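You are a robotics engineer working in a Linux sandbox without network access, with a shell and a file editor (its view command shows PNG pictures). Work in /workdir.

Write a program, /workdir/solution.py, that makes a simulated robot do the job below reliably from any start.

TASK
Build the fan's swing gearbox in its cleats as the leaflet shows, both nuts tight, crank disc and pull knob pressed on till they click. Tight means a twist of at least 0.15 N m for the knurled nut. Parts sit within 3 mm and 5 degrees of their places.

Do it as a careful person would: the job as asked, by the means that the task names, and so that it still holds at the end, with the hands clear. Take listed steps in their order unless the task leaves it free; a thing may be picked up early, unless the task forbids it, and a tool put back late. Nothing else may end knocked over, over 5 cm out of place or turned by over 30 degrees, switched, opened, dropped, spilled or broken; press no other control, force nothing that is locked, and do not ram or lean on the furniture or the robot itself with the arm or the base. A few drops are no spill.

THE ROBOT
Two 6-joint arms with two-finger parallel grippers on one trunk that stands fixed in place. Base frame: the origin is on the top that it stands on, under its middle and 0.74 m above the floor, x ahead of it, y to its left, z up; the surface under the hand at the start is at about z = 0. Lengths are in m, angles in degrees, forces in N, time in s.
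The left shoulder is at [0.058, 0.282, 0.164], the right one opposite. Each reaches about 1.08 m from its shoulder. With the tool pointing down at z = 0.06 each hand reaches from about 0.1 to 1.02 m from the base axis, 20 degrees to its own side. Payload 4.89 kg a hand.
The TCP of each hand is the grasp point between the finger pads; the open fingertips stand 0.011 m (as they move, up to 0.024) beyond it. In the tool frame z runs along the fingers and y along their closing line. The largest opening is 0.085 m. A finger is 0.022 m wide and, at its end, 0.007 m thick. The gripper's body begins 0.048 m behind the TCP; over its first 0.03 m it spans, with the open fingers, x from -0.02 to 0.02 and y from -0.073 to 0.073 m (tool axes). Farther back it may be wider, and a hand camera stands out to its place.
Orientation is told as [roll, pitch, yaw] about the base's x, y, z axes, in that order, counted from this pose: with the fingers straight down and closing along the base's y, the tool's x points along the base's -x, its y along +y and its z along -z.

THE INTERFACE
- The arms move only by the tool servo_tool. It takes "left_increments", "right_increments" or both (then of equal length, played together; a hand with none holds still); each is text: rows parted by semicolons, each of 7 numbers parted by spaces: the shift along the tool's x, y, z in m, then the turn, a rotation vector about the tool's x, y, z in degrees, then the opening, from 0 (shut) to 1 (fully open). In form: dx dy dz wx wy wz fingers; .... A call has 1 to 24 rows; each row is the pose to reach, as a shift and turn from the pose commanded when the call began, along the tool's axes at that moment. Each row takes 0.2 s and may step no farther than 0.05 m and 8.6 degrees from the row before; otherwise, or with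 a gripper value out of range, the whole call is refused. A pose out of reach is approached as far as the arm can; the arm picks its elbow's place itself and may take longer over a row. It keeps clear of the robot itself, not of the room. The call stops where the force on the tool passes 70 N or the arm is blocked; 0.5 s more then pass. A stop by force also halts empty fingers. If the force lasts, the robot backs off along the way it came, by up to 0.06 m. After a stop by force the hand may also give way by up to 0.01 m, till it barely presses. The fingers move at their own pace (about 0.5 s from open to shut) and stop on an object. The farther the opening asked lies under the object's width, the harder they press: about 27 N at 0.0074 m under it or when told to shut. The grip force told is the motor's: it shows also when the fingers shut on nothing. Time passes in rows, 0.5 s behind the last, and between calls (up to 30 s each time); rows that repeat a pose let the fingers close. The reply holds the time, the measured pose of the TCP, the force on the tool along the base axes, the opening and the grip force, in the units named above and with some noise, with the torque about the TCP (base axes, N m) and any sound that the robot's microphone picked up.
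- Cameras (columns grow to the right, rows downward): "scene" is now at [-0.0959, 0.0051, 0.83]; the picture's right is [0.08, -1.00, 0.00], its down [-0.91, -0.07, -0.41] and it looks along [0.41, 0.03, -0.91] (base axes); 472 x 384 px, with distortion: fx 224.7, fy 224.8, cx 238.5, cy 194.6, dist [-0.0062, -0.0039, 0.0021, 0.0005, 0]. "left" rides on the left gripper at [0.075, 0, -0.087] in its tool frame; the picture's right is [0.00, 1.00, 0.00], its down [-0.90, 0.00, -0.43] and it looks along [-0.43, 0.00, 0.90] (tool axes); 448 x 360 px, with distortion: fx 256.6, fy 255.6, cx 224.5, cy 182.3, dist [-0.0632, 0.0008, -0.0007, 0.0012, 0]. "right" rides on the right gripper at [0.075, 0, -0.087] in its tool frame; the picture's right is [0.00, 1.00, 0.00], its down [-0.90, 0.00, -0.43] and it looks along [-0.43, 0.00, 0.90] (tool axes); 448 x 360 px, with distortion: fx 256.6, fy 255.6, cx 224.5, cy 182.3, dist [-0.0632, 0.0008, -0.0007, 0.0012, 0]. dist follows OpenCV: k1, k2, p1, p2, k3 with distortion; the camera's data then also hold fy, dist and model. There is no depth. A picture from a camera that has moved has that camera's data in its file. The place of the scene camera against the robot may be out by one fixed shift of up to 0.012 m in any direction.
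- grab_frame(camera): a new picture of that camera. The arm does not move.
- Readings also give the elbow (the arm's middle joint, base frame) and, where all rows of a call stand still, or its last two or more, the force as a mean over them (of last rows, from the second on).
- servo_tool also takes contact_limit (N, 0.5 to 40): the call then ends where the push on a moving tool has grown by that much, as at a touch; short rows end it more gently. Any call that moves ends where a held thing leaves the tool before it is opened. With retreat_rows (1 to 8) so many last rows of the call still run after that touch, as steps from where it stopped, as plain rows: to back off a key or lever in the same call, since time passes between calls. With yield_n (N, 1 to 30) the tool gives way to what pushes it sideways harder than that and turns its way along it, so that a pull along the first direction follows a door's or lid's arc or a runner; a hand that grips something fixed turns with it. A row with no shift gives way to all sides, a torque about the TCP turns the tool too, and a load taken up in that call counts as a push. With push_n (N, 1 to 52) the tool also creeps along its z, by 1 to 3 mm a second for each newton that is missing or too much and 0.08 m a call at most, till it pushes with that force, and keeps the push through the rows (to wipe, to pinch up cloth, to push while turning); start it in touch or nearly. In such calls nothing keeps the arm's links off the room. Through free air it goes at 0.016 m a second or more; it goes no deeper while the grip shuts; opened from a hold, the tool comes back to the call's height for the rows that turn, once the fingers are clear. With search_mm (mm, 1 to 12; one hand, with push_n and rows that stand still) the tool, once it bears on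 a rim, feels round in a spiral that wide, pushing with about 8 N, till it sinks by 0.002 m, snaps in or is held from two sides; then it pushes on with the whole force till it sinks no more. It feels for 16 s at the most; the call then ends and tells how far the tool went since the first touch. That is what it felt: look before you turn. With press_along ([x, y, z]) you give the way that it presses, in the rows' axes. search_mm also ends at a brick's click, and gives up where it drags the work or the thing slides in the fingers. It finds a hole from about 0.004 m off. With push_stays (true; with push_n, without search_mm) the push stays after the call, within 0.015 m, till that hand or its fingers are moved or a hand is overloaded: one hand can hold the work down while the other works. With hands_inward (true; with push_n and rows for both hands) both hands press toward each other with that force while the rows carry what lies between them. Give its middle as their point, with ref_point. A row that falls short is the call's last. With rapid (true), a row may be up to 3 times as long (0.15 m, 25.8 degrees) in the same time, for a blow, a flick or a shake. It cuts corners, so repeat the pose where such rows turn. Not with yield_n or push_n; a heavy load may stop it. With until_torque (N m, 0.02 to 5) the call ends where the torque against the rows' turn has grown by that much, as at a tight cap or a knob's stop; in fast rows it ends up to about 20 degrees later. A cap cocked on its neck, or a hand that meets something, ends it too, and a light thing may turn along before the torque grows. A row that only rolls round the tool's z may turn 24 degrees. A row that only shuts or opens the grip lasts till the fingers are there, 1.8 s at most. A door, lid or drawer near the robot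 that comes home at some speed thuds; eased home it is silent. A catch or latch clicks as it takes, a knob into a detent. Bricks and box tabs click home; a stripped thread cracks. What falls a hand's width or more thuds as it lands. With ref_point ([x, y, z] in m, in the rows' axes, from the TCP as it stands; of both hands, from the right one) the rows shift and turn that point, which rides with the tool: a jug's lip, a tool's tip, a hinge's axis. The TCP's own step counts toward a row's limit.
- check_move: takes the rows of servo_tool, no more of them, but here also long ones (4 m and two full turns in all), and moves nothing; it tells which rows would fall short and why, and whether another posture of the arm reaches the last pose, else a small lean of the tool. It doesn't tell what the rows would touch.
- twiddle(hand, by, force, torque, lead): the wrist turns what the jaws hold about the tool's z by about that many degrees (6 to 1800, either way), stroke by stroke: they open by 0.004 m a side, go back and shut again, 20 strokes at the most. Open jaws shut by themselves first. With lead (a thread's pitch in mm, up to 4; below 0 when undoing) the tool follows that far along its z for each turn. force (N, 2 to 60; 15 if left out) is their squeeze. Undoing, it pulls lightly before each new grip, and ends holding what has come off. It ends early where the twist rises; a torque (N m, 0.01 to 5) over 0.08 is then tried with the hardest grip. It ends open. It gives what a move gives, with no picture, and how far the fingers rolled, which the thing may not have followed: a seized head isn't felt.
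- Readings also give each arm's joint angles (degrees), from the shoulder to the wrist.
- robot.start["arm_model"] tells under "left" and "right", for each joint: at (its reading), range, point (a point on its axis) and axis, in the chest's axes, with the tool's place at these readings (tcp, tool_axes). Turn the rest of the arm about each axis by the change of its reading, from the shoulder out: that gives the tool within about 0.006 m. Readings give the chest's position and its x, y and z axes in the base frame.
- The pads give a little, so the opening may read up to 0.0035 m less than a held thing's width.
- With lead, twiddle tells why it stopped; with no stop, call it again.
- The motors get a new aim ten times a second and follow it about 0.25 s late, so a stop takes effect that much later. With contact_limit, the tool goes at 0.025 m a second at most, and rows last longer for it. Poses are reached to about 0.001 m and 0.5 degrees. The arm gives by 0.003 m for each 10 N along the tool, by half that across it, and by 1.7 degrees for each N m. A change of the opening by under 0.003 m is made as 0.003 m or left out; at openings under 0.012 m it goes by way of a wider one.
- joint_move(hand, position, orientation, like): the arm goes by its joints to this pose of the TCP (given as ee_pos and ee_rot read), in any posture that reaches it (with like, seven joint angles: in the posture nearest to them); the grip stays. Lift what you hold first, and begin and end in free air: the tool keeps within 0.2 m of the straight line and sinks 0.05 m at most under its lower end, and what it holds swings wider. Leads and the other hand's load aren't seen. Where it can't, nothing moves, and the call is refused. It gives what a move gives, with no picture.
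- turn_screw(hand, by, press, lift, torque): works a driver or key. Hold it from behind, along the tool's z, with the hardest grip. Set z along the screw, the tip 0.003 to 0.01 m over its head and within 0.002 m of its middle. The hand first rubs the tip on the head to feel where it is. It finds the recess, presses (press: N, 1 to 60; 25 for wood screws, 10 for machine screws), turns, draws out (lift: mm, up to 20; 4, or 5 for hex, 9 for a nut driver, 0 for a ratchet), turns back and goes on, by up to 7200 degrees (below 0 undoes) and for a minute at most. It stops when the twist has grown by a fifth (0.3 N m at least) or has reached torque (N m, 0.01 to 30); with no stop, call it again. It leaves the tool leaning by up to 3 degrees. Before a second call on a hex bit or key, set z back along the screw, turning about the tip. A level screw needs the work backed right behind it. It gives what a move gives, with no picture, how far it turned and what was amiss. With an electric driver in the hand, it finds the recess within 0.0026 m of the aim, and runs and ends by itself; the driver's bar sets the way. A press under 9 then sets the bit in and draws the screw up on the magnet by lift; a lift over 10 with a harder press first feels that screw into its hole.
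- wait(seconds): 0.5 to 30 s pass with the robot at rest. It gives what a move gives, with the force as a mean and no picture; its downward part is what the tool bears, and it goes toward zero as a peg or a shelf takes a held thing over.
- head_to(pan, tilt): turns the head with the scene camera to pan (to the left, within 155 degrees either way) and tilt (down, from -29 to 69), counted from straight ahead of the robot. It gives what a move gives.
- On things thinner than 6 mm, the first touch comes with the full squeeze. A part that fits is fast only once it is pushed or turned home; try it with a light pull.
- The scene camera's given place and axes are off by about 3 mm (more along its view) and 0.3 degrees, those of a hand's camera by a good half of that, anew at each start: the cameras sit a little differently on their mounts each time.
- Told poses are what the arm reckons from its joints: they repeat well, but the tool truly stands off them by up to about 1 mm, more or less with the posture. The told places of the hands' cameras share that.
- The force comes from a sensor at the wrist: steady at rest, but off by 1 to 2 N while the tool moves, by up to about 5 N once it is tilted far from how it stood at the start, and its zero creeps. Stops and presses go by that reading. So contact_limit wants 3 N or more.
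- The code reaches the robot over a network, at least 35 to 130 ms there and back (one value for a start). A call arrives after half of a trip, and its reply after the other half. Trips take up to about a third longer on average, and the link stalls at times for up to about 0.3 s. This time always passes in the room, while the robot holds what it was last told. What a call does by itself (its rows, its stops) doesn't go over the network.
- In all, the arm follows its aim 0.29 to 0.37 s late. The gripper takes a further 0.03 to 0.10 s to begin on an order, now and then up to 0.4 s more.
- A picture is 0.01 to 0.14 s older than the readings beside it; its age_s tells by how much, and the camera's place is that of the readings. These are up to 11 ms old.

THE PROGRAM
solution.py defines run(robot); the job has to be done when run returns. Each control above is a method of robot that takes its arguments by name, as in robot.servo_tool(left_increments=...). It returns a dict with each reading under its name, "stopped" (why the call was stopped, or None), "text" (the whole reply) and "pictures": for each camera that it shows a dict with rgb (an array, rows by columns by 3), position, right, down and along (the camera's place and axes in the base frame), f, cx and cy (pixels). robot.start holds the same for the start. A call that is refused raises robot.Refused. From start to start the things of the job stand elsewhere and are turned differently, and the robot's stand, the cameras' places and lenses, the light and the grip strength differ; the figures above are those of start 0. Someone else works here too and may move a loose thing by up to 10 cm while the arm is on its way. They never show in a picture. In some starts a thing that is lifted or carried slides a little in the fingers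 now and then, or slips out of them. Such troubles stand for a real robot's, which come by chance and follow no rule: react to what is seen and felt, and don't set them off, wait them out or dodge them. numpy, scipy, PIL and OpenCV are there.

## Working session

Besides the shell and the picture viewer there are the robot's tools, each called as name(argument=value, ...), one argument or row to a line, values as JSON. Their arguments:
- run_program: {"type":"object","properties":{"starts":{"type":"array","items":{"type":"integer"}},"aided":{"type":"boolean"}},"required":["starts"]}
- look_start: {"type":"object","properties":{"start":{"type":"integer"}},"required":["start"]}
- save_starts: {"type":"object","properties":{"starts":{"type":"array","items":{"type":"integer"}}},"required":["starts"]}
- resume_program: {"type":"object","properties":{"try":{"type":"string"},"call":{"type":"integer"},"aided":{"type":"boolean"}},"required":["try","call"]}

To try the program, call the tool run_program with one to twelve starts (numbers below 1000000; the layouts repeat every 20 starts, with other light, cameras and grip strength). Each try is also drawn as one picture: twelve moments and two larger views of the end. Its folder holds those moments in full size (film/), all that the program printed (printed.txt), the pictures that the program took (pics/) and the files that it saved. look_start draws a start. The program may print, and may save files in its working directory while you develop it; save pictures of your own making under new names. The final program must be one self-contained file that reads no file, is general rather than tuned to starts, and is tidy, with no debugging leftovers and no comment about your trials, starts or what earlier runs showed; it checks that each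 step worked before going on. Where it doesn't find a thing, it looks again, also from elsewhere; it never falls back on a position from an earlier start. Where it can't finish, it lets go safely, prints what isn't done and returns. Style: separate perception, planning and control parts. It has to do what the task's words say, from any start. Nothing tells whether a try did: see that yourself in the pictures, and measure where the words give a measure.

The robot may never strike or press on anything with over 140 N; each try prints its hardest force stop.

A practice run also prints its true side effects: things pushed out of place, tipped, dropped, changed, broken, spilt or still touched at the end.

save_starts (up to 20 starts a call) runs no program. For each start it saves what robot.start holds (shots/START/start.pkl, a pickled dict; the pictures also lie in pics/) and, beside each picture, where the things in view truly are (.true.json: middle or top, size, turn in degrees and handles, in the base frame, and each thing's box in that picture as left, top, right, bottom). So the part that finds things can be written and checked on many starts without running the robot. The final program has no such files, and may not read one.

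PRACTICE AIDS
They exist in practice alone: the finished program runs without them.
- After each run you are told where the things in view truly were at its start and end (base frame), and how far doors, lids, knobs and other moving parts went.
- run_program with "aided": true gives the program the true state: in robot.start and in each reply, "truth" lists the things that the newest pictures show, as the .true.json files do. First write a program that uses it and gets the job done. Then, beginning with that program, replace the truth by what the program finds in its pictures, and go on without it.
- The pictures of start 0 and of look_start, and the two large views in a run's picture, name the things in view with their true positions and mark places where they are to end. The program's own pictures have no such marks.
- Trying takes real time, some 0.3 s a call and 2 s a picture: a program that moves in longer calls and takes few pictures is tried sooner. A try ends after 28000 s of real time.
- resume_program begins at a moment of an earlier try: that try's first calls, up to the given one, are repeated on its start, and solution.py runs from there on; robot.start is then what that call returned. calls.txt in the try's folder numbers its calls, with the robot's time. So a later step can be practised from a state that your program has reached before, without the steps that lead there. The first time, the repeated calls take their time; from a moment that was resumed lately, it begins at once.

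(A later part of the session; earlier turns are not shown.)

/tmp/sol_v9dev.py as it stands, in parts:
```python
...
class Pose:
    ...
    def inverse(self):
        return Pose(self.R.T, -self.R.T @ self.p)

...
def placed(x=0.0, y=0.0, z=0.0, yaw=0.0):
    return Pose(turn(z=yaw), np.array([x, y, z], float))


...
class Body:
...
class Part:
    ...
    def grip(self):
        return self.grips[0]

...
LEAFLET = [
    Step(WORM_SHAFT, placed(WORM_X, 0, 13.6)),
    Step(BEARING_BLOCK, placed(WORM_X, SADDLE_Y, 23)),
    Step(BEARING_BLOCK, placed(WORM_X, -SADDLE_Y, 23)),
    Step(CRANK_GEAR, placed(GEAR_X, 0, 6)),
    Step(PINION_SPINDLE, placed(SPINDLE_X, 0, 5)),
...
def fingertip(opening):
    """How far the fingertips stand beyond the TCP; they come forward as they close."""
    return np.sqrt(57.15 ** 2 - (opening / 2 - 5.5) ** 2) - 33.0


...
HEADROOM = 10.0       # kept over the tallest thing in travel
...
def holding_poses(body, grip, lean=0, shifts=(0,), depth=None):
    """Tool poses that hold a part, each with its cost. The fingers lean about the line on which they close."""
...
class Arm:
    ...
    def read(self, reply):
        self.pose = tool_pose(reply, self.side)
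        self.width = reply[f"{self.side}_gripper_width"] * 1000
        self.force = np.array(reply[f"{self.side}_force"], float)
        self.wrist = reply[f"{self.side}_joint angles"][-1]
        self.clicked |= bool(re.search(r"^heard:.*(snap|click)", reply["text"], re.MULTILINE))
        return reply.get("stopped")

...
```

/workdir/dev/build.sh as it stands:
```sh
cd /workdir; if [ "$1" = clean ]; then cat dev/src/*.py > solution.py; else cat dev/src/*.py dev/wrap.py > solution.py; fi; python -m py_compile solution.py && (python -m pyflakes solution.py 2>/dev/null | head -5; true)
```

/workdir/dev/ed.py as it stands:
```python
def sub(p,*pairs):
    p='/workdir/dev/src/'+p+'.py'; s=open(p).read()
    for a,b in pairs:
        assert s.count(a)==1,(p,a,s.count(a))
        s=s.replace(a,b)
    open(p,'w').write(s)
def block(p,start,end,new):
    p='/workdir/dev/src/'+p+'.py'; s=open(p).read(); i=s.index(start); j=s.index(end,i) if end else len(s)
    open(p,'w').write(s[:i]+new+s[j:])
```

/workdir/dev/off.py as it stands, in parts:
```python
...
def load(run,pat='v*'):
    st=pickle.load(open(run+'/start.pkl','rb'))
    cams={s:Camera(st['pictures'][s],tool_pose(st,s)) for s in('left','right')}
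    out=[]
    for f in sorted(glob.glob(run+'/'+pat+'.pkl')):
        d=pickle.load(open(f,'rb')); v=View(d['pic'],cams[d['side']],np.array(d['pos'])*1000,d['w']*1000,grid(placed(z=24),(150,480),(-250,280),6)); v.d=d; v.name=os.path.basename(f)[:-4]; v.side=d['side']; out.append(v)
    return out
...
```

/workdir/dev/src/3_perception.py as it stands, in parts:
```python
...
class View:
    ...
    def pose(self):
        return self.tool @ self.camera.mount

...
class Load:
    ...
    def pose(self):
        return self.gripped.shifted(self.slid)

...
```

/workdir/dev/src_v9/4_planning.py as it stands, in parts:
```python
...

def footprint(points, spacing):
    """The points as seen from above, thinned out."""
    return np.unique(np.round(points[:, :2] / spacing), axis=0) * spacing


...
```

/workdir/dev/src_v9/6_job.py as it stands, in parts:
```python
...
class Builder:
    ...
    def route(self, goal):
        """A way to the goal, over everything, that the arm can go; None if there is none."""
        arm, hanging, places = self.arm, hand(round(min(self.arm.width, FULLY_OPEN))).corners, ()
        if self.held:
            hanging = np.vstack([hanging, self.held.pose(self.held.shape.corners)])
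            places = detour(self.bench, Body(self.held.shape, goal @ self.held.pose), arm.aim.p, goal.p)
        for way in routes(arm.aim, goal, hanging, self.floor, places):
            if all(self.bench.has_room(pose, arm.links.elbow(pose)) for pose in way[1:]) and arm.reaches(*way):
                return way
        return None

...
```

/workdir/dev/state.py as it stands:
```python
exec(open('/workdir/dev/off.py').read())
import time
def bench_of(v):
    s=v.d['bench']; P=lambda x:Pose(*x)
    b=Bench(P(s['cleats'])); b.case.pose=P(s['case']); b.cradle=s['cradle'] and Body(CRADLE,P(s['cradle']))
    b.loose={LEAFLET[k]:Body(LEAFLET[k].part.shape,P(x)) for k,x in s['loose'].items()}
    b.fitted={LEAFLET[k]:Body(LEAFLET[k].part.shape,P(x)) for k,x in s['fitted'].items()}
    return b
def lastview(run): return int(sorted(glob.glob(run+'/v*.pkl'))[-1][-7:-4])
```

View /tmp/a.png

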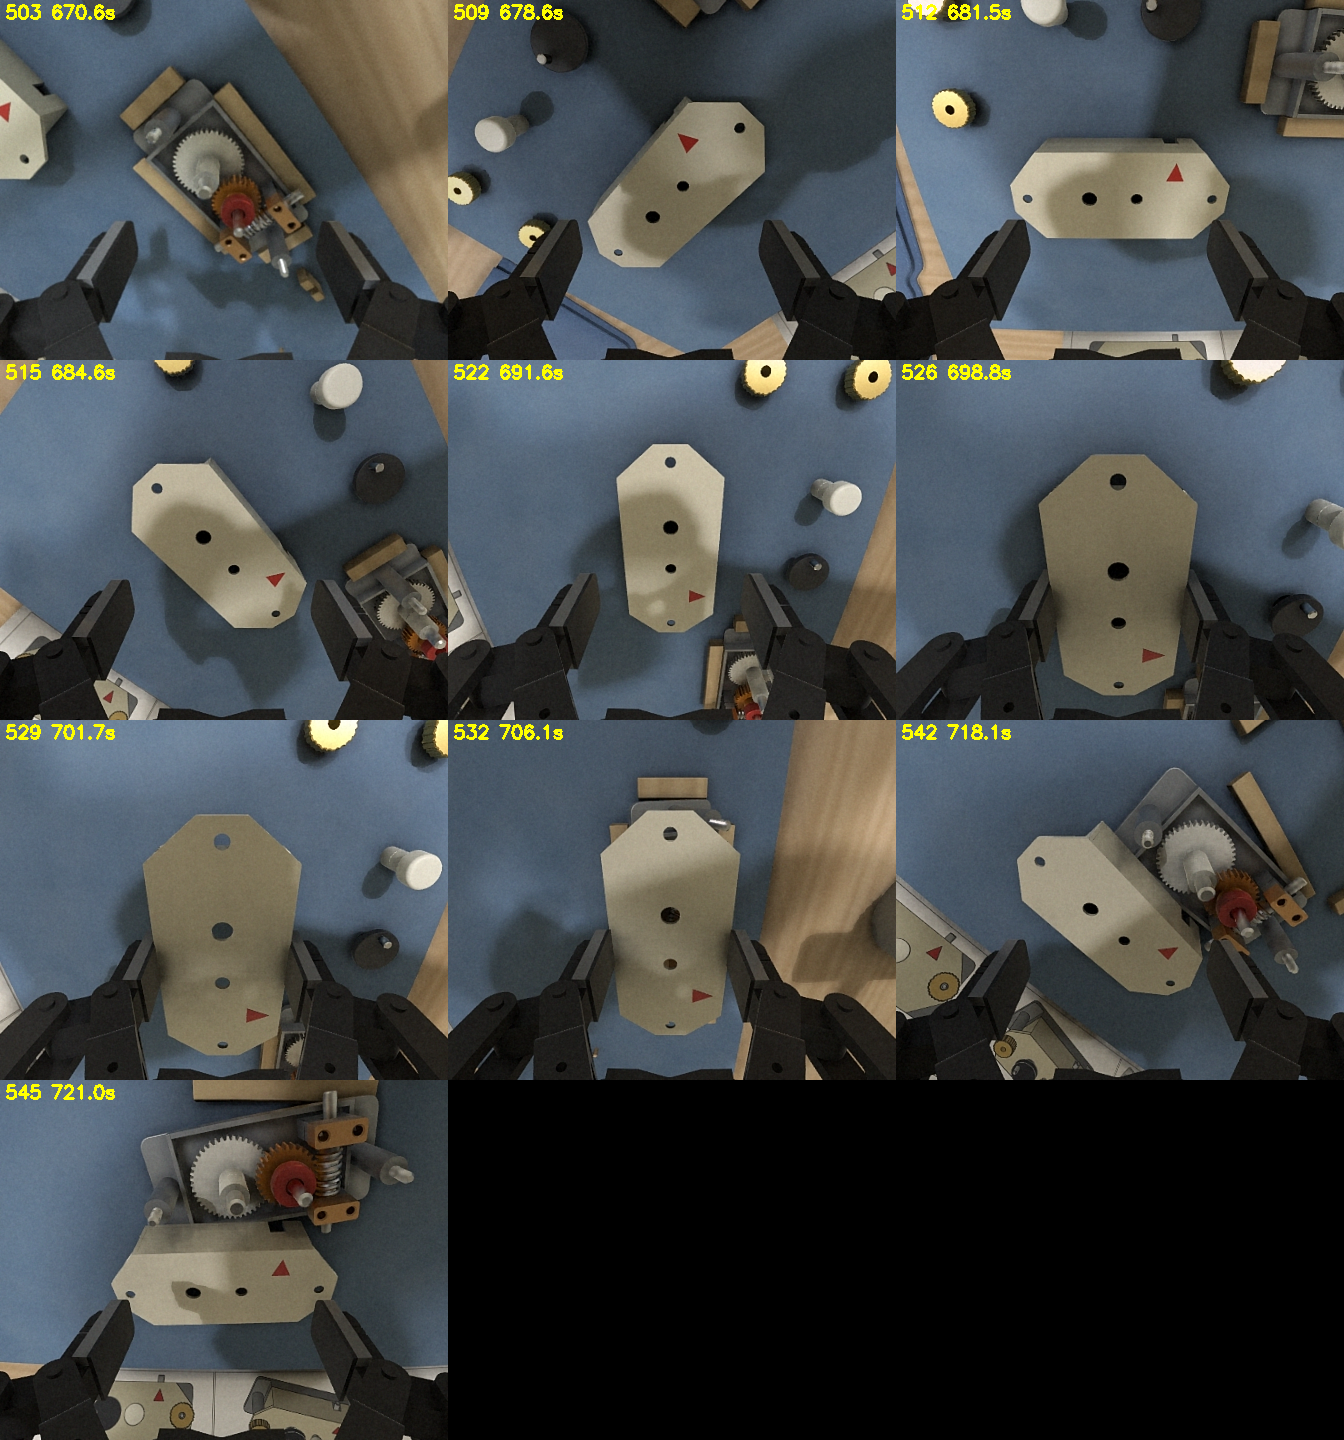

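```bash
cd /workdir; cat > solution.py <<'E'
def run(robot):
    print(robot.start['text'])
    for t in robot.grab_frame(camera='right').get('truth') or []: print(t)
E
grep -h "slid " runs/0[23]*/log.txt | awk '{print $4, ($5<0?-$5:$5)}' | awk '$2>=2 || $1=="False"' | sort -k2 -n | uniq -c | tr '\n' ';'; echo; grep -h "slid " runs/0[23]*/log.txt | wc -l; grep "slid False" runs/0[23]*/log.txt | cut -c1-150; grep -h -A1 "take True cover" runs/033_start5[2-4]/log.txt | cut -c1-120;  grep -h -A3 "take True cover" runs/033_start52/log.txt | cut -c1-120
```

```text
      1 False 0.00;      9 True 2.15;      1 True 2.37;      1 True 2.5;     11 True 2.75;      1 True 2.8;      1 True 5.00;      1 True 6.46;      1 True 6.50;      1 True 8;      1 True 11.00;      1 True 11.75;      1 True 12.25;
2275
runs/032_start40/log.txt: 732 v129   slid False 0.00 m-0.02 est [239.  -37.3  69. ] yaw -89.5 tilt 1.1  TRUE [240, -39] z79 yaw 90 tilt 171
 552 v100 take True cover yaw 90 -> 90 lean 0 -> 0 hold [ 0.   0.  33.1] grip 58/18 sp 12 cost 1.5 w 58.0 call 448
 552 v101   slid True 0.25 m0.92 est [ 315.8 -185.8   51.7] yaw -90.2 tilt 0.3 
--
 495 v094 take True cover yaw 90 -> 90 lean 0 -> 0 hold [ 0.   0.  33.1] grip 58/18 sp 12 cost 1.5 w 58.0 call 400
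 495 v095   slid True 0.00 m0.89 est [ 317.2 -185.1   51.5] yaw -90.0 tilt 0.2 
--
 525 v094 take True cover yaw 90 -> 90 lean 0 -> 0 hold [ 0.   0.  33.1] grip 58/18 sp 12 cost 1.5 w 58.0 call 406
 525 v095   slid True 0.00 m0.88 est [ 315.5 -185.5   51.4] yaw -90.0 tilt 0.3 
 552 v100 take True cover yaw 90 -> 90 lean 0 -> 0 hold [ 0.   0.  33.1] grip 58/18 sp 12 cost 1.5 w 58.0 call 448
 552 v101   slid True 0.25 m0.92 est [ 315.8 -185.8   51.7] yaw -90.2 tilt 0.3 
 556 v102   slid True 0.25 m0.92 est [240.8 -36.7  73.4] yaw -90.3 tilt 0.3 
 564 v102   descend False foot [ 0.2  0.2 12.6] F [-0.8 -0.7  5. ]
```

resume_program(
  try="039_start90",
  call=531,
  aided=true,
)

```text
start 90: the program ran to its end; ended at 706 s after 1 calls; force stops 0; side effects: gear cover is still touched; crank gear does not stay where it was left; worm wheel does not stay where it was left; bearing block1 does not stay where it was left; clutch ring does not stay where it was left; worm shaft does not stay where it was left; picture: runs/040_start90/film.png
truly, at the start (base frame, m): worm shaft middle [0.227, 0.085, 0.039], turned -90.0 degrees; bearing block middle [0.207, 0.15, 0.03], turned -90.0 degrees; bearing block middle [0.262, 0.15, 0.03], turned -90.0 degrees; large crank gear middle [0.322, 0.09, 0.047], turned -90.0 degrees; pinion spindle middle [0.327, 0.16, 0.05], turned -90.0 degrees; worm wheel middle [0.217, 0.22, 0.032], turned -90.0 degrees; clutch ring middle [0.287, 0.22, 0.028], turned -90.0 degrees; gearbox cover middle [0.317, -0.185, 0.039], turned -90.0 degrees; knurled nut middle [0.207, -0.285, 0.031], turned -90.0 degrees; knurled nut middle [0.267, -0.285, 0.031], turned -90.0 degrees; crank disc middle [0.217, -0.16, 0.035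], turned -90.0 degrees; pull knob middle [0.217, -0.22, 0.04], turned -90.0 degrees; leaflet middle [0.597, -0.035, 0.133], turned -90.0 degrees; blue job board middle [0.327, -0.035, 0.02], turned -90.0 degrees; gear case middle [0.242, -0.035, 0.05], turned -90.0 degrees
truly, at the end (base frame, m): worm shaft middle [0.231, -0.003, 0.055], turned -90.0 degrees; bearing block middle [0.211, -0.003, 0.053], turned -90.0 degrees; bearing block middle [0.244, -0.003, 0.073], turned -90.0 degrees; large crank gear middle [0.229, -0.053, 0.065], turned -91.0 degrees; pinion spindle middle [0.222, -0.024, 0.063], turned -89.0 degrees; worm wheel middle [0.227, -0.024, 0.057], turned -90.0 degrees; clutch ring middle [0.219, -0.024, 0.065], turned -90.0 degrees; gearbox cover middle [0.244, -0.034, 0.087], turned -90.0 degrees; knurled nut middle [0.207, -0.285, 0.031], turned -90.0 degrees; knurled nut middle [0.267, -0.285, 0.031], turned -90.0 degrees; crank disc middle [0.217, -0.16, 0.035], turned -90.0 degrees; pull knob middle [0.217, -0.22, 0.04], turned -90.0 degrees; gear case middle [0.229, -0.035, 0.061], turned -90.0 degrees; blue job board middle [0.327, -0.035, 0.02], turned -90.0 degrees; leaflet middle [0.597, -0.035, 0.133], turned -90.0 degrees
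01, 0.73, -0.2]
right_gripper_width: 0.0581
right_grip_force: 38.3
right_joint angles: [45.8, -1.9, 0.0, 127.0, 124.8, 89.4, -44.0]
right_elbow: [0.0451, -0.425, 0.5889]
right joints allow a turn about the tool's z of: [210.0, -130.0]
chest position: [-0.0001, -0.0002, 0.164]
chest axes: [[1.0, 0.0, 0.0002], [0.0, 1.0, 0.0], [-0.0002, 0.0, 1.0]]
{'name': 'worm shaft', 'centre': [0.231, -0.003, 0.055], 'size': [0.013, 0.072, 0.013], 'yaw': -90.0, 'tilt': 31, 'foot_top_z': [0.031, 0.08]}
{'name': 'bearing block', 'centre': [0.211, -0.003, 0.053], 'size': [0.023, 0.01, 0.011], 'yaw': -90.0, 'tilt': 32, 'foot_top_z': [0.046, 0.061]}
{'name': 'bearing block', 'centre': [0.244, -0.003, 0.073], 'size': [0.023, 0.01, 0.011], 'yaw': -90.0, 'tilt': 31, 'foot_top_z': [0.066, 0.081]}
{'name': 'large crank gear', 'centre': [0.229, -0.053, 0.065], 'size': [0.043, 0.043, 0.045], 'yaw': -91.0, 'tilt': 24, 'foot_top_z': [0.035, 0.095]}
{'name': 'pinion spindle', 'centre': [0.222, -0.024, 0.063], 'size': [0.011, 0.011, 0.051], 'yaw': -89.0, 'tilt': 47, 'foot_top_z': [0.041, 0.085]}
{'name': 'worm wheel', 'centre': [0.227, -0.024, 0.057], 'size': [0.029, 0.029, 0.015], 'yaw': -90.0, 'tilt': 46, 'foot_top_z': [0.041, 0.073]}
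{'name': 'clutch ring', 'centre': [0.219, -0.024, 0.065], 'size': [0.02, 0.02, 0.008], 'yaw': -90.0, 'tilt': 46, 'foot_top_z': [0.054, 0.075]}
{'name': 'gearbox cover', 'centre': [0.244, -0.034, 0.087], 'size': [0.128, 0.058, 0.03], 'yaw': -90.0, 'tilt': 1, 'foot_top_z': [0.071, 0.104]}
{'name': 'knurled nut', 'centre': [0.207, -0.285, 0.031], 'size': [0.023, 0.023, 0.013], 'yaw': -90.0, 'tilt': 0, 'foot_top_z': [0.024, 0.037]}
{'name': 'knurled nut', 'centre': [0.267, -0.285, 0.031], 'size': [0.023, 0.023, 0.013], 'yaw': -90.0, 'tilt': 0, 'foot_top_z': [0.024, 0.037]}
{'name': 'crank disc', 'centre': [0.217, -0.16, 0.035], 'size': [0.03, 0.03, 0.022], 'yaw': -90.0, 'tilt': 0, 'foot_top_z': [0.024, 0.046]}
{'name': 'pull knob', 'centre': [0.217, -0.22, 0.04], 'size': [0.019, 0.019, 0.031], 'yaw': -90.0, 'tilt': 0, 'foot_top_z': [0.024, 0.055]}
{'name': 'gear case', 'centre': [0.229, -0.035, 0.061], 'size': [0.128, 0.058, 0.051], 'yaw': -90.0, 'tilt': 31, 'foot_top_z': [0.024, 0.098]}
{'name': 'blue job board', 'centre': [0.327, -0.035, 0.02], 'size': [0.6, 0.32, 0.04], 'yaw': -90.0, 'tilt': 0, 'foot_top_z': [0.0, 0.04]}
{'name': 'leaflet', 'centre': [0.597, -0.035, 0.133], 'size': [0.42, 0.193, 0.265], 'yaw': -90.0, 'tilt': 0, 'foot_top_z': [0.0, 0.265]}
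```

```bash
cd /workdir; python - <<'E'
exec(open('dev/ed.py').read())
sub('4_planning',('''def footprint(points, spacing):''','''def hanging_points(load):
    """A load's corners in the tool's frame: as it is held, and as it would hang if it slid on to the fingertips."""
    corners = load.pose(load.shape.corners)
    slack = fingertip(load.grip.width) - corners[:, 2].min()
    return np.vstack([corners, corners + [0, 0, max(0, slack - HEADROOM / 2)]])


def footprint(points, spacing):'''))
sub('6_job',('hanging = np.vstack([hanging, self.held.pose(self.held.shape.corners)])','hanging = np.vstack([hanging, hanging_points(self.held)])'))
E
sh dev/build.sh; awk 'length>120' dev/src/*.py; cat > /tmp/t9.py <<'E'
exec(open('/workdir/dev/state.py').read())
from types import SimpleNamespace as N
for st in LEAFLET:
    p=st.part; body=Body(p.shape,placed(300,0,24)); pose,_=min(holding_poses(body,p.grip),key=lambda e:e[1])
    l=N(pose=pose.inverse()@body.pose,shape=p.shape,grip=p.grip); H=hanging_points(l); n=len(H)//2
    print('%-18s carried higher by %.1f'%(p.name,H[n:,2].max()-H[:n,2].max()))
E
OMP_NUM_THREADS=1 python /tmp/t9.py
```

```text
worm shaft         carried higher by 6.3
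bearing block      carried higher by 3.0
bearing block      carried higher by 3.0
large crank gear   carried higher by 21.0
pinion spindle     carried higher by 12.0
worm wheel         carried higher by 0.0
clutch ring        carried higher by 1.2
cover              carried higher by 10.8
knurled nut        carried higher by 4.0
knurled nut        carried higher by 4.0
crank disc         carried higher by 9.2
pull knob          carried higher by 4.8
```

run_program(
  starts=[90,100,101,102,103,104,105,106,107,108,109,110],
)

```text
start 90: the program ran to its end; ended at 1211 s after 975 calls; force stops 0; side effects: none; picture: runs/041_start90/film.png
truly, at the start (base frame, m): worm shaft middle [0.227, 0.085, 0.039], turned -90.0 degrees; bearing block middle [0.207, 0.15, 0.03], turned -90.0 degrees; bearing block middle [0.262, 0.15, 0.03], turned -90.0 degrees; large crank gear middle [0.322, 0.09, 0.047], turned -90.0 degrees; pinion spindle middle [0.327, 0.16, 0.05], turned -90.0 degrees; worm wheel middle [0.217, 0.22, 0.032], turned -90.0 degrees; clutch ring middle [0.287, 0.22, 0.028], turned -90.0 degrees; gearbox cover middle [0.317, -0.185, 0.039], turned -90.0 degrees; knurled nut middle [0.207, -0.285, 0.031], turned -90.0 degrees; knurled nut middle [0.267, -0.285, 0.031], turned -90.0 degrees; crank disc middle [0.217, -0.16, 0.035], turned -90.0 degrees; pull knob middle [0.217, -0.22, 0.04], turned -90.0 degrees; leaflet middle [0.597, -0.035, 0.133], turned -90.0 degrees; blue job board middle [0.327, -0.035, 0.02], turned -90.0 degrees; gear case middle [0.242, -0.035, 0.05], turned -90.0 degrees
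truly, at the end (base frame, m): worm shaft middle [0.242, -0.004, 0.044], turned -90.0 degrees; bearing block middle [0.224, -0.004, 0.053], turned -90.0 degrees; bearing block middle [0.261, -0.004, 0.053], turned -90.0 degrees; large crank gear middle [0.243, -0.053, 0.053], turned -90.0 degrees; pinion spindle middle [0.242, -0.025, 0.055], turned -90.0 degrees; worm wheel middle [0.242, -0.025, 0.047], turned -90.0 degrees; clutch ring middle [0.242, -0.025, 0.058], turned -89.0 degrees; gearbox cover middle [0.242, -0.035, 0.051], turned -90.0 degrees; knurled nut middle [0.242, 0.02, 0.072], turned -125.0 degrees; knurled nut middle [0.243, -0.09, 0.072], turned -124.0 degrees; crank disc middle [0.243, -0.053, 0.077], turned -89.0 degrees; pull knob middle [0.242, -0.025, 0.086], turned -90.0 degrees; blue work shorts middle [0.49, -0.547, 0.004], its own corners (two of the hem, then the upper outer ends) [[0.254, -0.363, 0.002], [0.253, -0.374, 0.008], [0.731, -0.492, 0.007], [0.731, -0.488, -0.002]], the middle of its top edge [0.73, -0.687, 0.0], 53% lying open; leaflet middle [0.597, -0.035, 0.133], turned -90.0 degrees; blue job board middle [0.327, -0.035, 0.02], turned -90.0 degrees; gear case middle [0.242, -0.035, 0.05], turned -90.0 degrees
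The gearbox is built.
 real 1203 cpu 59

start 100: the program ran to its end; ended at 1194 s after 1008 calls; force stops 0; side effects: none; picture: runs/041_start100/film.png
truly, at the start (base frame, m): worm shaft middle [0.227, 0.085, 0.039], turned -90.0 degrees; bearing block middle [0.207, 0.15, 0.03], turned -90.0 degrees; bearing block middle [0.262, 0.15, 0.03], turned -90.0 degrees; large crank gear middle [0.322, 0.09, 0.047], turned -90.0 degrees; pinion spindle middle [0.327, 0.16, 0.05], turned -90.0 degrees; worm wheel middle [0.217, 0.22, 0.032], turned -90.0 degrees; clutch ring middle [0.287, 0.22, 0.028], turned -90.0 degrees; gearbox cover middle [0.317, -0.185, 0.039], turned -90.0 degrees; knurled nut middle [0.207, -0.285, 0.031], turned -90.0 degrees; knurled nut middle [0.267, -0.285, 0.031], turned -90.0 degrees; crank disc middle [0.217, -0.16, 0.035], turned -90.0 degrees; pull knob middle [0.217, -0.22, 0.04], turned -90.0 degrees; leaflet middle [0.599, -0.051, 0.133], turned -91.0 degrees; blue job board middle [0.327, -0.035, 0.02], turned -90.0 degrees
truly, at the end (base frame, m): worm shaft middle [0.241, -0.003, 0.044], turned -89.0 degrees; bearing block middle [0.223, -0.003, 0.053], turned -89.0 degrees; bearing block middle [0.261, -0.003, 0.053], turned -89.0 degrees; large crank gear middle [0.242, -0.053, 0.053], turned -90.0 degrees; pinion spindle middle [0.242, -0.025, 0.055], turned -90.0 degrees; worm wheel middle [0.242, -0.025, 0.047], turned -97.0 degrees; clutch ring middle [0.242, -0.025, 0.058], turned -89.0 degrees; gearbox cover middle [0.242, -0.035, 0.051], turned -90.0 degrees; knurled nut middle [0.242, 0.02, 0.072], turned -123.0 degrees; knurled nut middle [0.243, -0.09, 0.072], turned -123.0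 degrees; crank disc middle [0.242, -0.053, 0.077], turned -90.0 degrees; pull knob middle [0.242, -0.025, 0.086], turned -90.0 degrees; blue work shorts middle [0.49, -0.547, 0.004], its own corners (two of the hem, then the upper outer ends) [[0.254, -0.363, 0.002], [0.253, -0.374, 0.008], [0.731, -0.492, 0.007], [0.731, -0.488, -0.002]], the middle of its top edge [0.73, -0.687, 0.0], 53% lying open; leaflet middle [0.599, -0.051, 0.133], turned -91.0 degrees; blue job board middle [0.327, -0.035, 0.02], turned -90.0 degrees; gear case middle [0.242, -0.035, 0.05], turned -89.0 degrees
The gearbox is built.
 real 1165 cpu 58

start 101: the program ran to its end; ended at 1322 s after 1050 calls; force stops 0; side effects: none; picture: runs/041_start101/film.png
truly, at the start (base frame, m): worm shaft middle [0.227, 0.185, 0.039], turned -90.0 degrees; bearing block middle [0.207, 0.25, 0.03], turned -90.0 degrees; bearing block middle [0.262, 0.25, 0.03], turned -90.0 degrees; large crank gear middle [0.322, 0.19, 0.047], turned -90.0 degrees; pinion spindle middle [0.327, 0.26, 0.05], turned -90.0 degrees; worm wheel middle [0.217, 0.32, 0.032], turned -90.0 degrees; clutch ring middle [0.287, 0.32, 0.028], turned -90.0 degrees; gearbox cover middle [0.317, -0.085, 0.039], turned -90.0 degrees; knurled nut middle [0.207, -0.185, 0.031], turned -90.0 degrees; knurled nut middle [0.267, -0.185, 0.031], turned -90.0 degrees; crank disc middle [0.217, -0.06, 0.035], turned -90.0 degrees; pull knob middle [0.217, -0.12, 0.04], turned -90.0 degrees; leaflet middle [0.601, 0.048, 0.133], turned -91.0 degrees; blue job board middle [0.327, 0.065, 0.02], turned -90.0 degrees; gear case middle [0.242, 0.065, 0.05], turned -90.0 degrees
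truly, at the end (base frame, m): worm shaft middle [0.243, 0.097, 0.044], turned -90.0 degrees; bearing block middle [0.223, 0.096, 0.053], turned -90.0 degrees; bearing block middle [0.261, 0.097, 0.053], turned -90.0 degrees; large crank gear middle [0.242, 0.047, 0.053], turned -89.0 degrees; pinion spindle middle [0.242, 0.075, 0.055], turned -90.0 degrees; worm wheel middle [0.242, 0.075, 0.047], turned -90.0 degrees; clutch ring middle [0.242, 0.075, 0.058], turned -90.0 degrees; gearbox cover middle [0.242, 0.065, 0.051], turned -90.0 degrees; knurled nut middle [0.242, 0.12, 0.072], turned -126.0 degrees; knurled nut middle [0.243, 0.01, 0.072], turned -129.0 degrees; crank disc middle [0.242, 0.047, 0.077], turned -90.0 degrees; pull knob middle [0.242, 0.075, 0.086], turned -90.0 degrees; blue work shorts middle [0.49, -0.447, 0.004], its own corners (two of the hem, then the upper outer ends) [[0.254, -0.263, 0.002], [0.253, -0.274, 0.008], [0.731, -0.392, 0.007], [0.731, -0.388, -0.002]], the middle of its top edge [0.73, -0.587, 0.0], 53% lying open; leaflet middle [0.601, 0.048, 0.133], turned -91.0 degrees; blue job board middle [0.327, 0.065, 0.02], turned -90.0 degrees; gear case middle [0.242, 0.065, 0.05], turned -90.0 degrees
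The gearbox is built.
 real 1263 cpu 62

start 102: the program ran to its end; ended at 1171 s after 675 calls; force stops 0; side effects: none; picture: runs/041_start102/film.png
truly, at the start (base frame, m): worm shaft middle [0.227, 0.135, 0.039], turned -90.0 degrees; bearing block middle [0.207, 0.2, 0.03], turned -90.0 degrees; bearing block middle [0.262, 0.2, 0.03], turned -90.0 degrees; large crank gear middle [0.322, 0.14, 0.047], turned -90.0 degrees; pinion spindle middle [0.327, 0.21, 0.05], turned -90.0 degrees; worm wheel middle [0.217, 0.27, 0.032], turned -90.0 degrees; clutch ring middle [0.287, 0.27, 0.028], turned -90.0 degrees; gearbox cover middle [0.317, -0.135, 0.039], turned -90.0 degrees; knurled nut middle [0.207, -0.235, 0.031], turned -90.0 degrees; knurled nut middle [0.267, -0.235, 0.031], turned -90.0 degrees; crank disc middle [0.217, -0.11, 0.035], turned -90.0 degrees; pull knob middle [0.217, -0.17, 0.04], turned -90.0 degrees; leaflet middle [0.602, 0.016, 0.133], turned -90.0 degrees; blue job board middle [0.327, 0.015, 0.02], turned -90.0 degrees; gear case middle [0.242, 0.015, 0.05], turned -90.0 degrees
truly, at the end (base frame, m): worm shaft middle [0.241, 0.047, 0.044], turned -90.0 degrees; bearing block middle [0.223, 0.047, 0.053], turned -90.0 degrees; bearing block middle [0.261, 0.047, 0.053], turned -90.0 degrees; large crank gear middle [0.242, -0.003, 0.053], turned -89.0 degrees; pinion spindle middle [0.242, 0.025, 0.055], turned -90.0 degrees; worm wheel middle [0.242, 0.025, 0.047], turned -90.0 degrees; clutch ring middle [0.241, 0.025, 0.058], turned -79.0 degrees; gearbox cover middle [0.242, 0.015, 0.051], turned -90.0 degrees; knurled nut middle [0.242, 0.07, 0.072], turned -125.0 degrees; knurled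 nut middle [0.242, -0.04, 0.072], turned -126.0 degrees; crank disc middle [0.242, -0.003, 0.077], turned -90.0 degrees; pull knob middle [0.242, 0.025, 0.086], turned -90.0 degrees; blue work shorts middle [0.49, -0.497, 0.004], its own corners (two of the hem, then the upper outer ends) [[0.254, -0.313, 0.002], [0.253, -0.324, 0.008], [0.731, -0.442, 0.007], [0.731, -0.438, -0.002]], the middle of its top edge [0.73, -0.637, 0.0], 53% lying open; leaflet middle [0.602, 0.016, 0.133], turned -90.0 degrees; blue job board middle [0.327, 0.015, 0.02], turned -90.0 degrees; gear case middle [0.242, 0.015, 0.05], turned -90.0 degrees
The gearbox is built.
 real 1118 cpu 53

start 103: the program ran to its end; ended at 1300 s after 1354 calls; force stops 0; side effects: none; picture: runs/041_start103/film.png
truly, at the start (base frame, m): worm shaft middle [0.177, 0.135, 0.039], turned -90.0 degrees; bearing block middle [0.212, 0.2, 0.03], turned -90.0 degrees; large crank gear middle [0.272, 0.14, 0.047], turned -90.0 degrees; pinion spindle middle [0.277, 0.21, 0.05], turned -90.0 degrees; clutch ring middle [0.237, 0.27, 0.028], turned -90.0 degrees; gearbox cover middle [0.267, -0.135, 0.039], turned -90.0 degrees; knurled nut middle [0.217, -0.235, 0.031], turned -90.0 degrees; crank disc middle [0.167, -0.11, 0.035], turned -90.0 degrees; pull knob middle [0.167, -0.17, 0.04], turned -90.0 degrees; leaflet middle [0.547, 0.015, 0.133], turned -90.0 degrees; blue job board middle [0.277, 0.015, 0.02], turned -90.0 degrees; gear case middle [0.192, 0.015, 0.05], turned -90.0 degrees
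truly, at the end (base frame, m): worm shaft middle [0.191, 0.047, 0.044], turned -90.0 degrees; bearing block middle [0.173, 0.047, 0.053], turned -90.0 degrees; bearing block middle [0.212, 0.047, 0.053], turned -90.0 degrees; large crank gear middle [0.193, -0.002, 0.053], turned -90.0 degrees; pinion spindle middle [0.193, 0.025, 0.055], turned -90.0 degrees; worm wheel middle [0.192, 0.025, 0.047], turned -90.0 degrees; clutch ring middle [0.192, 0.025, 0.058], turned -90.0 degrees; gearbox cover middle [0.193, 0.016, 0.051], turned -90.0 degrees; knurled nut middle [0.193, 0.07, 0.072], turned -121.0 degrees; knurled nut middle [0.192, -0.04, 0.072], turned -123.0 degrees; crank disc middle [0.193, -0.002, 0.077], turned -90.0 degrees; pull knob middle [0.193, 0.025, 0.086], turned -90.0 degrees; blue work shorts middle [0.44, -0.497, 0.004], its own corners (two of the hem, then the upper outer ends) [[0.204, -0.313, 0.002], [0.203, -0.324, 0.008], [0.681, -0.442, 0.007], [0.681, -0.438, -0.002]], the middle of its top edge [0.68, -0.637, 0.0], 53% lying open; leaflet middle [0.547, 0.015, 0.133], turned -90.0 degrees; blue job board middle [0.277, 0.015, 0.02], turned -90.0 degrees
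The gearbox is built.
 real 1321 cpu 64

start 104: the program ran to its end; ended at 1223 s after 1008 calls; force stops 0; side effects: none; picture: runs/041_start104/film.png
truly, at the start (base frame, m): worm shaft middle [0.227, 0.085, 0.039], turned -90.0 degrees; bearing block middle [0.207, 0.15, 0.03], turned -90.0 degrees; bearing block middle [0.262, 0.15, 0.03], turned -90.0 degrees; large crank gear middle [0.322, 0.09, 0.047], turned -90.0 degrees; pinion spindle middle [0.327, 0.16, 0.05], turned -90.0 degrees; worm wheel middle [0.217, 0.22, 0.032], turned -90.0 degrees; clutch ring middle [0.287, 0.22, 0.028], turned -90.0 degrees; gearbox cover middle [0.317, -0.185, 0.039], turned -90.0 degrees; knurled nut middle [0.207, -0.285, 0.031], turned -90.0 degrees; knurled nut middle [0.267, -0.285, 0.031], turned -90.0 degrees; crank disc middle [0.217, -0.16, 0.035], turned -90.0 degrees; pull knob middle [0.217, -0.22, 0.04], turned -90.0 degrees; leaflet middle [0.597, -0.035, 0.133], turned -90.0 degrees; blue job board middle [0.327, -0.035, 0.02], turned -90.0 degrees; gear case middle [0.242, -0.035, 0.05], turned -90.0 degrees
truly, at the end (base frame, m): worm shaft middle [0.241, -0.004, 0.044], turned -90.0 degrees; bearing block middle [0.223, -0.004, 0.053], turned -90.0 degrees; bearing block middle [0.261, -0.004, 0.053], turned -90.0 degrees; large crank gear middle [0.243, -0.053, 0.053], turned -90.0 degrees; pinion spindle middle [0.242, -0.025, 0.055], turned -90.0 degrees; worm wheel middle [0.242, -0.025, 0.047], turned -90.0 degrees; clutch ring middle [0.242, -0.025, 0.058], turned -90.0 degrees; gearbox cover middle [0.242, -0.035, 0.051], turned -90.0 degrees; knurled nut middle [0.242, 0.02, 0.072], turned -123.0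 degrees; knurled nut middle [0.243, -0.09, 0.072], turned -122.0 degrees; crank disc middle [0.243, -0.053, 0.077], turned -89.0 degrees; pull knob middle [0.242, -0.025, 0.086], turned -90.0 degrees; blue work shorts middle [0.49, -0.547, 0.004], its own corners (two of the hem, then the upper outer ends) [[0.254, -0.363, 0.002], [0.253, -0.374, 0.008], [0.731, -0.492, 0.007], [0.731, -0.488, -0.002]], the middle of its top edge [0.73, -0.687, 0.0], 53% lying open; leaflet middle [0.597, -0.035, 0.133], turned -90.0 degrees; blue job board middle [0.327, -0.035, 0.02], turned -90.0 degrees; gear case middle [0.242, -0.035, 0.05], turned -90.0 degrees
The gearbox is built.
 real 1196 cpu 59

start 105: the program ran to its end; ended at 1301 s after 1296 calls; force stops 0; side effects: none; picture: runs/041_start105/film.png
truly, at the start (base frame, m): worm shaft middle [0.177, 0.135, 0.039], turned -90.0 degrees; large crank gear middle [0.272, 0.14, 0.047], turned -90.0 degrees; pinion spindle middle [0.277, 0.21, 0.05], turned -90.0 degrees; worm wheel middle [0.167, 0.27, 0.032], turned -90.0 degrees; clutch ring middle [0.237, 0.27, 0.028], turned -90.0 degrees; gearbox cover middle [0.267, -0.135, 0.039], turned -90.0 degrees; knurled nut middle [0.157, -0.235, 0.031], turned -90.0 degrees; knurled nut middle [0.217, -0.235, 0.031], turned -90.0 degrees; crank disc middle [0.167, -0.11, 0.035], turned -90.0 degrees; pull knob middle [0.167, -0.17, 0.04], turned -90.0 degrees; leaflet middle [0.547, 0.015, 0.133], turned -90.0 degrees; blue job board middle [0.277, 0.015, 0.02], turned -90.0 degrees; gear case middle [0.192, 0.015, 0.05], turned -90.0 degrees
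truly, at the end (base frame, m): worm shaft middle [0.193, 0.046, 0.044], turned -90.0 degrees; bearing block middle [0.174, 0.046, 0.053], turned -90.0 degrees; bearing block middle [0.212, 0.046, 0.053], turned -90.0 degrees; large crank gear middle [0.193, -0.003, 0.053], turned -89.0 degrees; pinion spindle middle [0.193, 0.025, 0.055], turned -90.0 degrees; worm wheel middle [0.192, 0.025, 0.047], turned -90.0 degrees; clutch ring middle [0.192, 0.025, 0.058], turned -90.0 degrees; gearbox cover middle [0.192, 0.014, 0.051], turned -90.0 degrees; knurled nut middle [0.193, 0.07, 0.072], turned -126.0 degrees; knurled nut middle [0.193, -0.04, 0.072], turned -123.0 degrees; crank disc middle [0.193, -0.003, 0.077], turned -90.0 degrees; pull knob middle [0.193, 0.025, 0.086], turned -90.0 degrees; blue work shorts middle [0.44, -0.497, 0.004], its own corners (two of the hem, then the upper outer ends) [[0.204, -0.313, 0.002], [0.203, -0.324, 0.008], [0.681, -0.442, 0.007], [0.681, -0.438, -0.002]], the middle of its top edge [0.68, -0.637, 0.0], 53% lying open; leaflet middle [0.547, 0.015, 0.133], turned -90.0 degrees; blue job board middle [0.277, 0.015, 0.02], turned -90.0 degrees
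The gearbox is built.
 real 1279 cpu 63

start 106: the program ran to its end; ended at 1225 s after 986 calls; force stops 0; side effects: none; picture: runs/041_start106/film.png
truly, at the start (base frame, m): worm shaft middle [0.227, 0.085, 0.039], turned -90.0 degrees; bearing block middle [0.207, 0.15, 0.03], turned -90.0 degrees; bearing block middle [0.262, 0.15, 0.03], turned -90.0 degrees; large crank gear middle [0.322, 0.09, 0.047], turned -90.0 degrees; pinion spindle middle [0.327, 0.16, 0.05], turned -90.0 degrees; worm wheel middle [0.217, 0.22, 0.032], turned -90.0 degrees; clutch ring middle [0.287, 0.22, 0.028], turned -90.0 degrees; gearbox cover middle [0.317, -0.185, 0.039], turned -90.0 degrees; knurled nut middle [0.207, -0.285, 0.031], turned -90.0 degrees; knurled nut middle [0.267, -0.285, 0.031], turned -90.0 degrees; crank disc middle [0.217, -0.16, 0.035], turned -90.0 degrees; pull knob middle [0.217, -0.22, 0.04], turned -90.0 degrees; leaflet middle [0.597, -0.035, 0.133], turned -90.0 degrees; blue job board middle [0.327, -0.035, 0.02], turned -90.0 degrees; gear case middle [0.242, -0.035, 0.05], turned -90.0 degrees
truly, at the end (base frame, m): worm shaft middle [0.243, -0.003, 0.044], turned -90.0 degrees; bearing block middle [0.223, -0.003, 0.053], turned -89.0 degrees; bearing block middle [0.261, -0.003, 0.053], turned -90.0 degrees; large crank gear middle [0.243, -0.052, 0.053], turned -89.0 degrees; pinion spindle middle [0.242, -0.024, 0.055], turned -90.0 degrees; worm wheel middle [0.242, -0.025, 0.047], turned -90.0 degrees; clutch ring middle [0.242, -0.024, 0.058], turned -90.0 degrees; gearbox cover middle [0.242, -0.034, 0.051], turned -90.0 degrees; knurled nut middle [0.242, 0.02, 0.072], turned -110.0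 degrees; knurled nut middle [0.243, -0.09, 0.072], turned -126.0 degrees; crank disc middle [0.243, -0.052, 0.077], turned -90.0 degrees; pull knob middle [0.242, -0.024, 0.086], turned -90.0 degrees; blue work shorts middle [0.49, -0.547, 0.004], its own corners (two of the hem, then the upper outer ends) [[0.254, -0.363, 0.002], [0.253, -0.374, 0.008], [0.731, -0.492, 0.007], [0.731, -0.488, -0.002]], the middle of its top edge [0.73, -0.687, 0.0], 53% lying open; leaflet middle [0.597, -0.035, 0.133], turned -90.0 degrees; blue job board middle [0.327, -0.035, 0.02], turned -90.0 degrees; gear case middle [0.242, -0.035, 0.05], turned -90.0 degrees
The gearbox is built.
 real 1258 cpu 58

start 107: the program ran to its end; ended at 958 s after 768 calls; force stops 0; side effects: none; picture: runs/041_start107/film.png
truly, at the start (base frame, m): worm shaft middle [0.227, 0.085, 0.039], turned -90.0 degrees; bearing block middle [0.207, 0.15, 0.03], turned -90.0 degrees; bearing block middle [0.262, 0.15, 0.03], turned -90.0 degrees; large crank gear middle [0.322, 0.09, 0.047], turned -90.0 degrees; pinion spindle middle [0.327, 0.16, 0.05], turned -90.0 degrees; worm wheel middle [0.217, 0.22, 0.032], turned -90.0 degrees; clutch ring middle [0.287, 0.22, 0.028], turned -90.0 degrees; gearbox cover middle [0.317, -0.185, 0.039], turned -90.0 degrees; knurled nut middle [0.207, -0.285, 0.031], turned -90.0 degrees; knurled nut middle [0.267, -0.285, 0.031], turned -90.0 degrees; crank disc middle [0.217, -0.16, 0.035], turned -90.0 degrees; pull knob middle [0.217, -0.22, 0.04], turned -90.0 degrees; leaflet middle [0.597, -0.035, 0.133], turned -90.0 degrees; blue job board middle [0.327, -0.035, 0.02], turned -90.0 degrees; gear case middle [0.242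, -0.035, 0.05], turned -90.0 degrees
truly, at the end (base frame, m): worm shaft middle [0.243, -0.004, 0.044], turned -90.0 degrees; bearing block middle [0.223, -0.003, 0.053], turned -90.0 degrees; bearing block middle [0.261, -0.004, 0.053], turned -90.0 degrees; large crank gear middle [0.242, -0.053, 0.053], turned -90.0 degrees; pinion spindle middle [0.242, -0.025, 0.055], turned -90.0 degrees; worm wheel middle [0.326, 0.043, 0.039], turned -150.0 degrees; clutch ring middle [0.287, 0.22, 0.028], turned -90.0 degrees; gearbox cover middle [0.317, -0.185, 0.039], turned -90.0 degrees; knurled nut middle [0.207, -0.285, 0.031], turned -90.0 degrees; knurled nut middle [0.267, -0.285, 0.031], turned -90.0 degrees; crank disc middle [0.217, -0.16, 0.035], turned -90.0 degrees; pull knob middle [0.217, -0.22, 0.04], turned -90.0 degrees; blue work shorts middle [0.49, -0.547, 0.004], its own corners (two of the hem, then the upper outer ends) [[0.254, -0.363, 0.002], [0.253, -0.374, 0.008], [0.731, -0.492, 0.007], [0.731, -0.488, -0.002]], the middle of its top edge [0.73, -0.687, 0.0], 53% lying open; leaflet middle [0.597, -0.035, 0.133], turned -90.0 degrees; blue job board middle [0.327, -0.035, 0.02], turned -90.0 degrees; gear case middle [0.242, -0.035, 0.05], turned -90.0 degrees
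Stopped: the worm wheel would not go on.
Not done: worm wheel, clutch ring, cover, knurled nut, knurled nut, crank disc, pull knob.
 real 970 cpu 292

start 108: the program ran to its end; ended at 1273 s after 1060 calls; force stops 0; side effects: none; picture: runs/041_start108/film.png
truly, at the start (base frame, m): worm shaft middle [0.227, 0.085, 0.039], turned -90.0 degrees; bearing block middle [0.207, 0.15, 0.03], turned -90.0 degrees; bearing block middle [0.262, 0.15, 0.03], turned -90.0 degrees; large crank gear middle [0.322, 0.09, 0.047], turned -90.0 degrees; pinion spindle middle [0.327, 0.16, 0.05], turned -90.0 degrees; worm wheel middle [0.217, 0.22, 0.032], turned -90.0 degrees; clutch ring middle [0.287, 0.22, 0.028], turned -90.0 degrees; gearbox cover middle [0.317, -0.185, 0.039], turned -90.0 degrees; knurled nut middle [0.207, -0.285, 0.031], turned -90.0 degrees; knurled nut middle [0.267, -0.285, 0.031], turned -90.0 degrees; crank disc middle [0.217, -0.16, 0.035], turned -90.0 degrees; pull knob middle [0.217, -0.22, 0.04], turned -90.0 degrees; leaflet middle [0.597, -0.035, 0.133], turned -90.0 degrees; blue job board middle [0.327, -0.035, 0.02], turned -90.0 degrees
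truly, at the end (base frame, m): worm shaft middle [0.242, -0.004, 0.044], turned -90.0 degrees; bearing block middle [0.223, -0.003, 0.053], turned -90.0 degrees; bearing block middle [0.261, -0.004, 0.053], turned -90.0 degrees; large crank gear middle [0.242, -0.053, 0.053], turned -91.0 degrees; pinion spindle middle [0.242, -0.025, 0.055], turned -90.0 degrees; worm wheel middle [0.242, -0.025, 0.047], turned -90.0 degrees; clutch ring middle [0.242, -0.025, 0.058], turned -156.0 degrees; gearbox cover middle [0.242, -0.035, 0.051], turned -91.0 degrees; knurled nut middle [0.242, 0.02, 0.072], turned -123.0 degrees; knurled nut middle [0.242, -0.09, 0.072], turned -121.0 degrees; crank disc middle [0.242, -0.053, 0.077], turned -90.0 degrees; pull knob middle [0.242, -0.025, 0.086], turned -90.0 degrees; blue work shorts middle [0.49, -0.547, 0.004], its own corners (two of the hem, then the upper outer ends) [[0.254, -0.363, 0.002], [0.253, -0.374, 0.008], [0.731, -0.492, 0.007], [0.731, -0.488, -0.002]], the middle of its top edge [0.73, -0.687, 0.0], 53% lying open; leaflet middle [0.597, -0.035, 0.133], turned -90.0 degrees; blue job board middle [0.327, -0.035, 0.02], turned -90.0 degrees; gear case middle [0.242, -0.035, 0.05], turned -90.0 degrees
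The gearbox is built.
 real 1274 cpu 87

start 109: the program ran to its end; ended at 1150 s after 958 calls; force stops 0; side effects: none; picture: runs/041_start109/film.png
truly, at the start (base frame, m): worm shaft middle [0.227, 0.085, 0.039], turned -90.0 degrees; large crank gear middle [0.322, 0.09, 0.047], turned -90.0 degrees; worm wheel middle [0.217, 0.22, 0.032], turned -90.0 degrees; gearbox cover middle [0.317, -0.185, 0.039], turned -90.0 degrees; knurled nut middle [0.207, -0.285, 0.031], turned -90.0 degrees; knurled nut middle [0.267, -0.285, 0.031], turned -90.0 degrees; crank disc middle [0.217, -0.16, 0.035], turned -90.0 degrees; leaflet middle [0.596, -0.026, 0.133], turned -90.0 degrees; blue work shorts middle [0.49, -0.547, 0.004], its own corners (two of the hem, then the upper outer ends) [[0.254, -0.363, 0.002], [0.253, -0.374, 0.008], [0.731, -0.492, 0.007], [0.731, -0.488, -0.002]], the middle of its top edge [0.73, -0.687, 0.0], 53% lying open
truly, at the end (base frame, m): worm shaft middle [0.242, -0.003, 0.044], turned -90.0 degrees; bearing block middle [0.223, -0.003, 0.053], turned -90.0 degrees; bearing block middle [0.26, -0.003, 0.053], turned -90.0 degrees; large crank gear middle [0.242, -0.053, 0.053], turned -89.0 degrees; pinion spindle middle [0.242, -0.025, 0.055], turned -91.0 degrees; worm wheel middle [0.242, -0.025, 0.047], turned -90.0 degrees; clutch ring middle [0.242, -0.025, 0.058], turned -91.0 degrees; gearbox cover middle [0.242, -0.035, 0.051], turned -90.0 degrees; knurled nut middle [0.242, 0.02, 0.072], turned -121.0 degrees; knurled nut middle [0.242, -0.09, 0.072], turned -121.0 degrees; crank disc middle [0.242, -0.053, 0.077], turned -89.0 degrees; blue work shorts middle [0.49, -0.547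, 0.004], its own corners (two of the hem, then the upper outer ends) [[0.254, -0.363, 0.002], [0.253, -0.374, 0.008], [0.731, -0.492, 0.007], [0.731, -0.488, -0.002]], the middle of its top edge [0.73, -0.687, 0.0], 53% lying open; leaflet middle [0.596, -0.026, 0.133], turned -90.0 degrees; blue job board middle [0.327, -0.035, 0.02], turned -90.0 degrees; gear case middle [0.242, -0.035, 0.05], turned -90.0 degrees
The gearbox is built.
 real 1141 cpu 58

start 110: the program ran to its end; ended at 1197 s after 983 calls; force stops 0; side effects: none; picture: runs/041_start110/film.png
truly, at the start (base frame, m): worm shaft middle [0.227, 0.085, 0.039], turned -90.0 degrees; bearing block middle [0.207, 0.15, 0.03], turned -90.0 degrees; bearing block middle [0.262, 0.15, 0.03], turned -90.0 degrees; large crank gear middle [0.322, 0.09, 0.047], turned -90.0 degrees; pinion spindle middle [0.327, 0.16, 0.05], turned -90.0 degrees; worm wheel middle [0.217, 0.22, 0.032], turned -90.0 degrees; clutch ring middle [0.287, 0.22, 0.028], turned -90.0 degrees; gearbox cover middle [0.317, -0.185, 0.039], turned -90.0 degrees; knurled nut middle [0.207, -0.285, 0.031], turned -90.0 degrees; knurled nut middle [0.267, -0.285, 0.031], turned -90.0 degrees; crank disc middle [0.217, -0.16, 0.035], turned -90.0 degrees; pull knob middle [0.217, -0.22, 0.04], turned -90.0 degrees; leaflet middle [0.597, -0.035, 0.133], turned -90.0 degrees; blue work shorts middle [0.49, -0.547, 0.004], its own corners (two of the hem, then the upper outer ends) [[0.254, -0.363, 0.002], [0.253, -0.374, 0.008], [0.731, -0.492, 0.007], [0.731, -0.488, -0.002]], the middle of its top edge [0.73, -0.687, 0.0], 53% lying open
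truly, at the end (base frame, m): worm shaft middle [0.242, -0.004, 0.044], turned -90.0 degrees; bearing block middle [0.224, -0.004, 0.053], turned -90.0 degrees; bearing block middle [0.262, -0.004, 0.053], turned -90.0 degrees; large crank gear middle [0.242, -0.053, 0.053], turned -90.0 degrees; pinion spindle middle [0.242, -0.025, 0.055], turned -90.0 degrees; worm wheel middle [0.242, -0.025, 0.047], turned -90.0 degrees; clutch ring middle [0.243, -0.025, 0.058], turned -90.0 degrees; gearbox cover middle [0.242, -0.036, 0.051], turned -90.0 degrees; knurled nut middle [0.242, 0.02, 0.072], turned -124.0 degrees; knurled nut middle [0.242, -0.09, 0.072], turned -123.0 degrees; crank disc middle [0.242, -0.053, 0.077], turned -89.0 degrees; pull knob middle [0.242, -0.025, 0.086], turned -90.0 degrees; blue work shorts middle [0.49, -0.547, 0.004], its own corners (two of the hem, then the upper outer ends) [[0.254, -0.363, 0.002], [0.253, -0.374, 0.008], [0.731, -0.492, 0.007], [0.731, -0.488, -0.002]], the middle of its top edge [0.73, -0.687, 0.0], 53% lying open; leaflet middle [0.597, -0.035, 0.133], turned -90.0 degrees; blue job board middle [0.327, -0.035, 0.02], turned -90.0 degrees; gear case middle [0.242, -0.035, 0.05], turned -90.0 degrees
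The gearbox is built.
 real 1220 cpu 60
```

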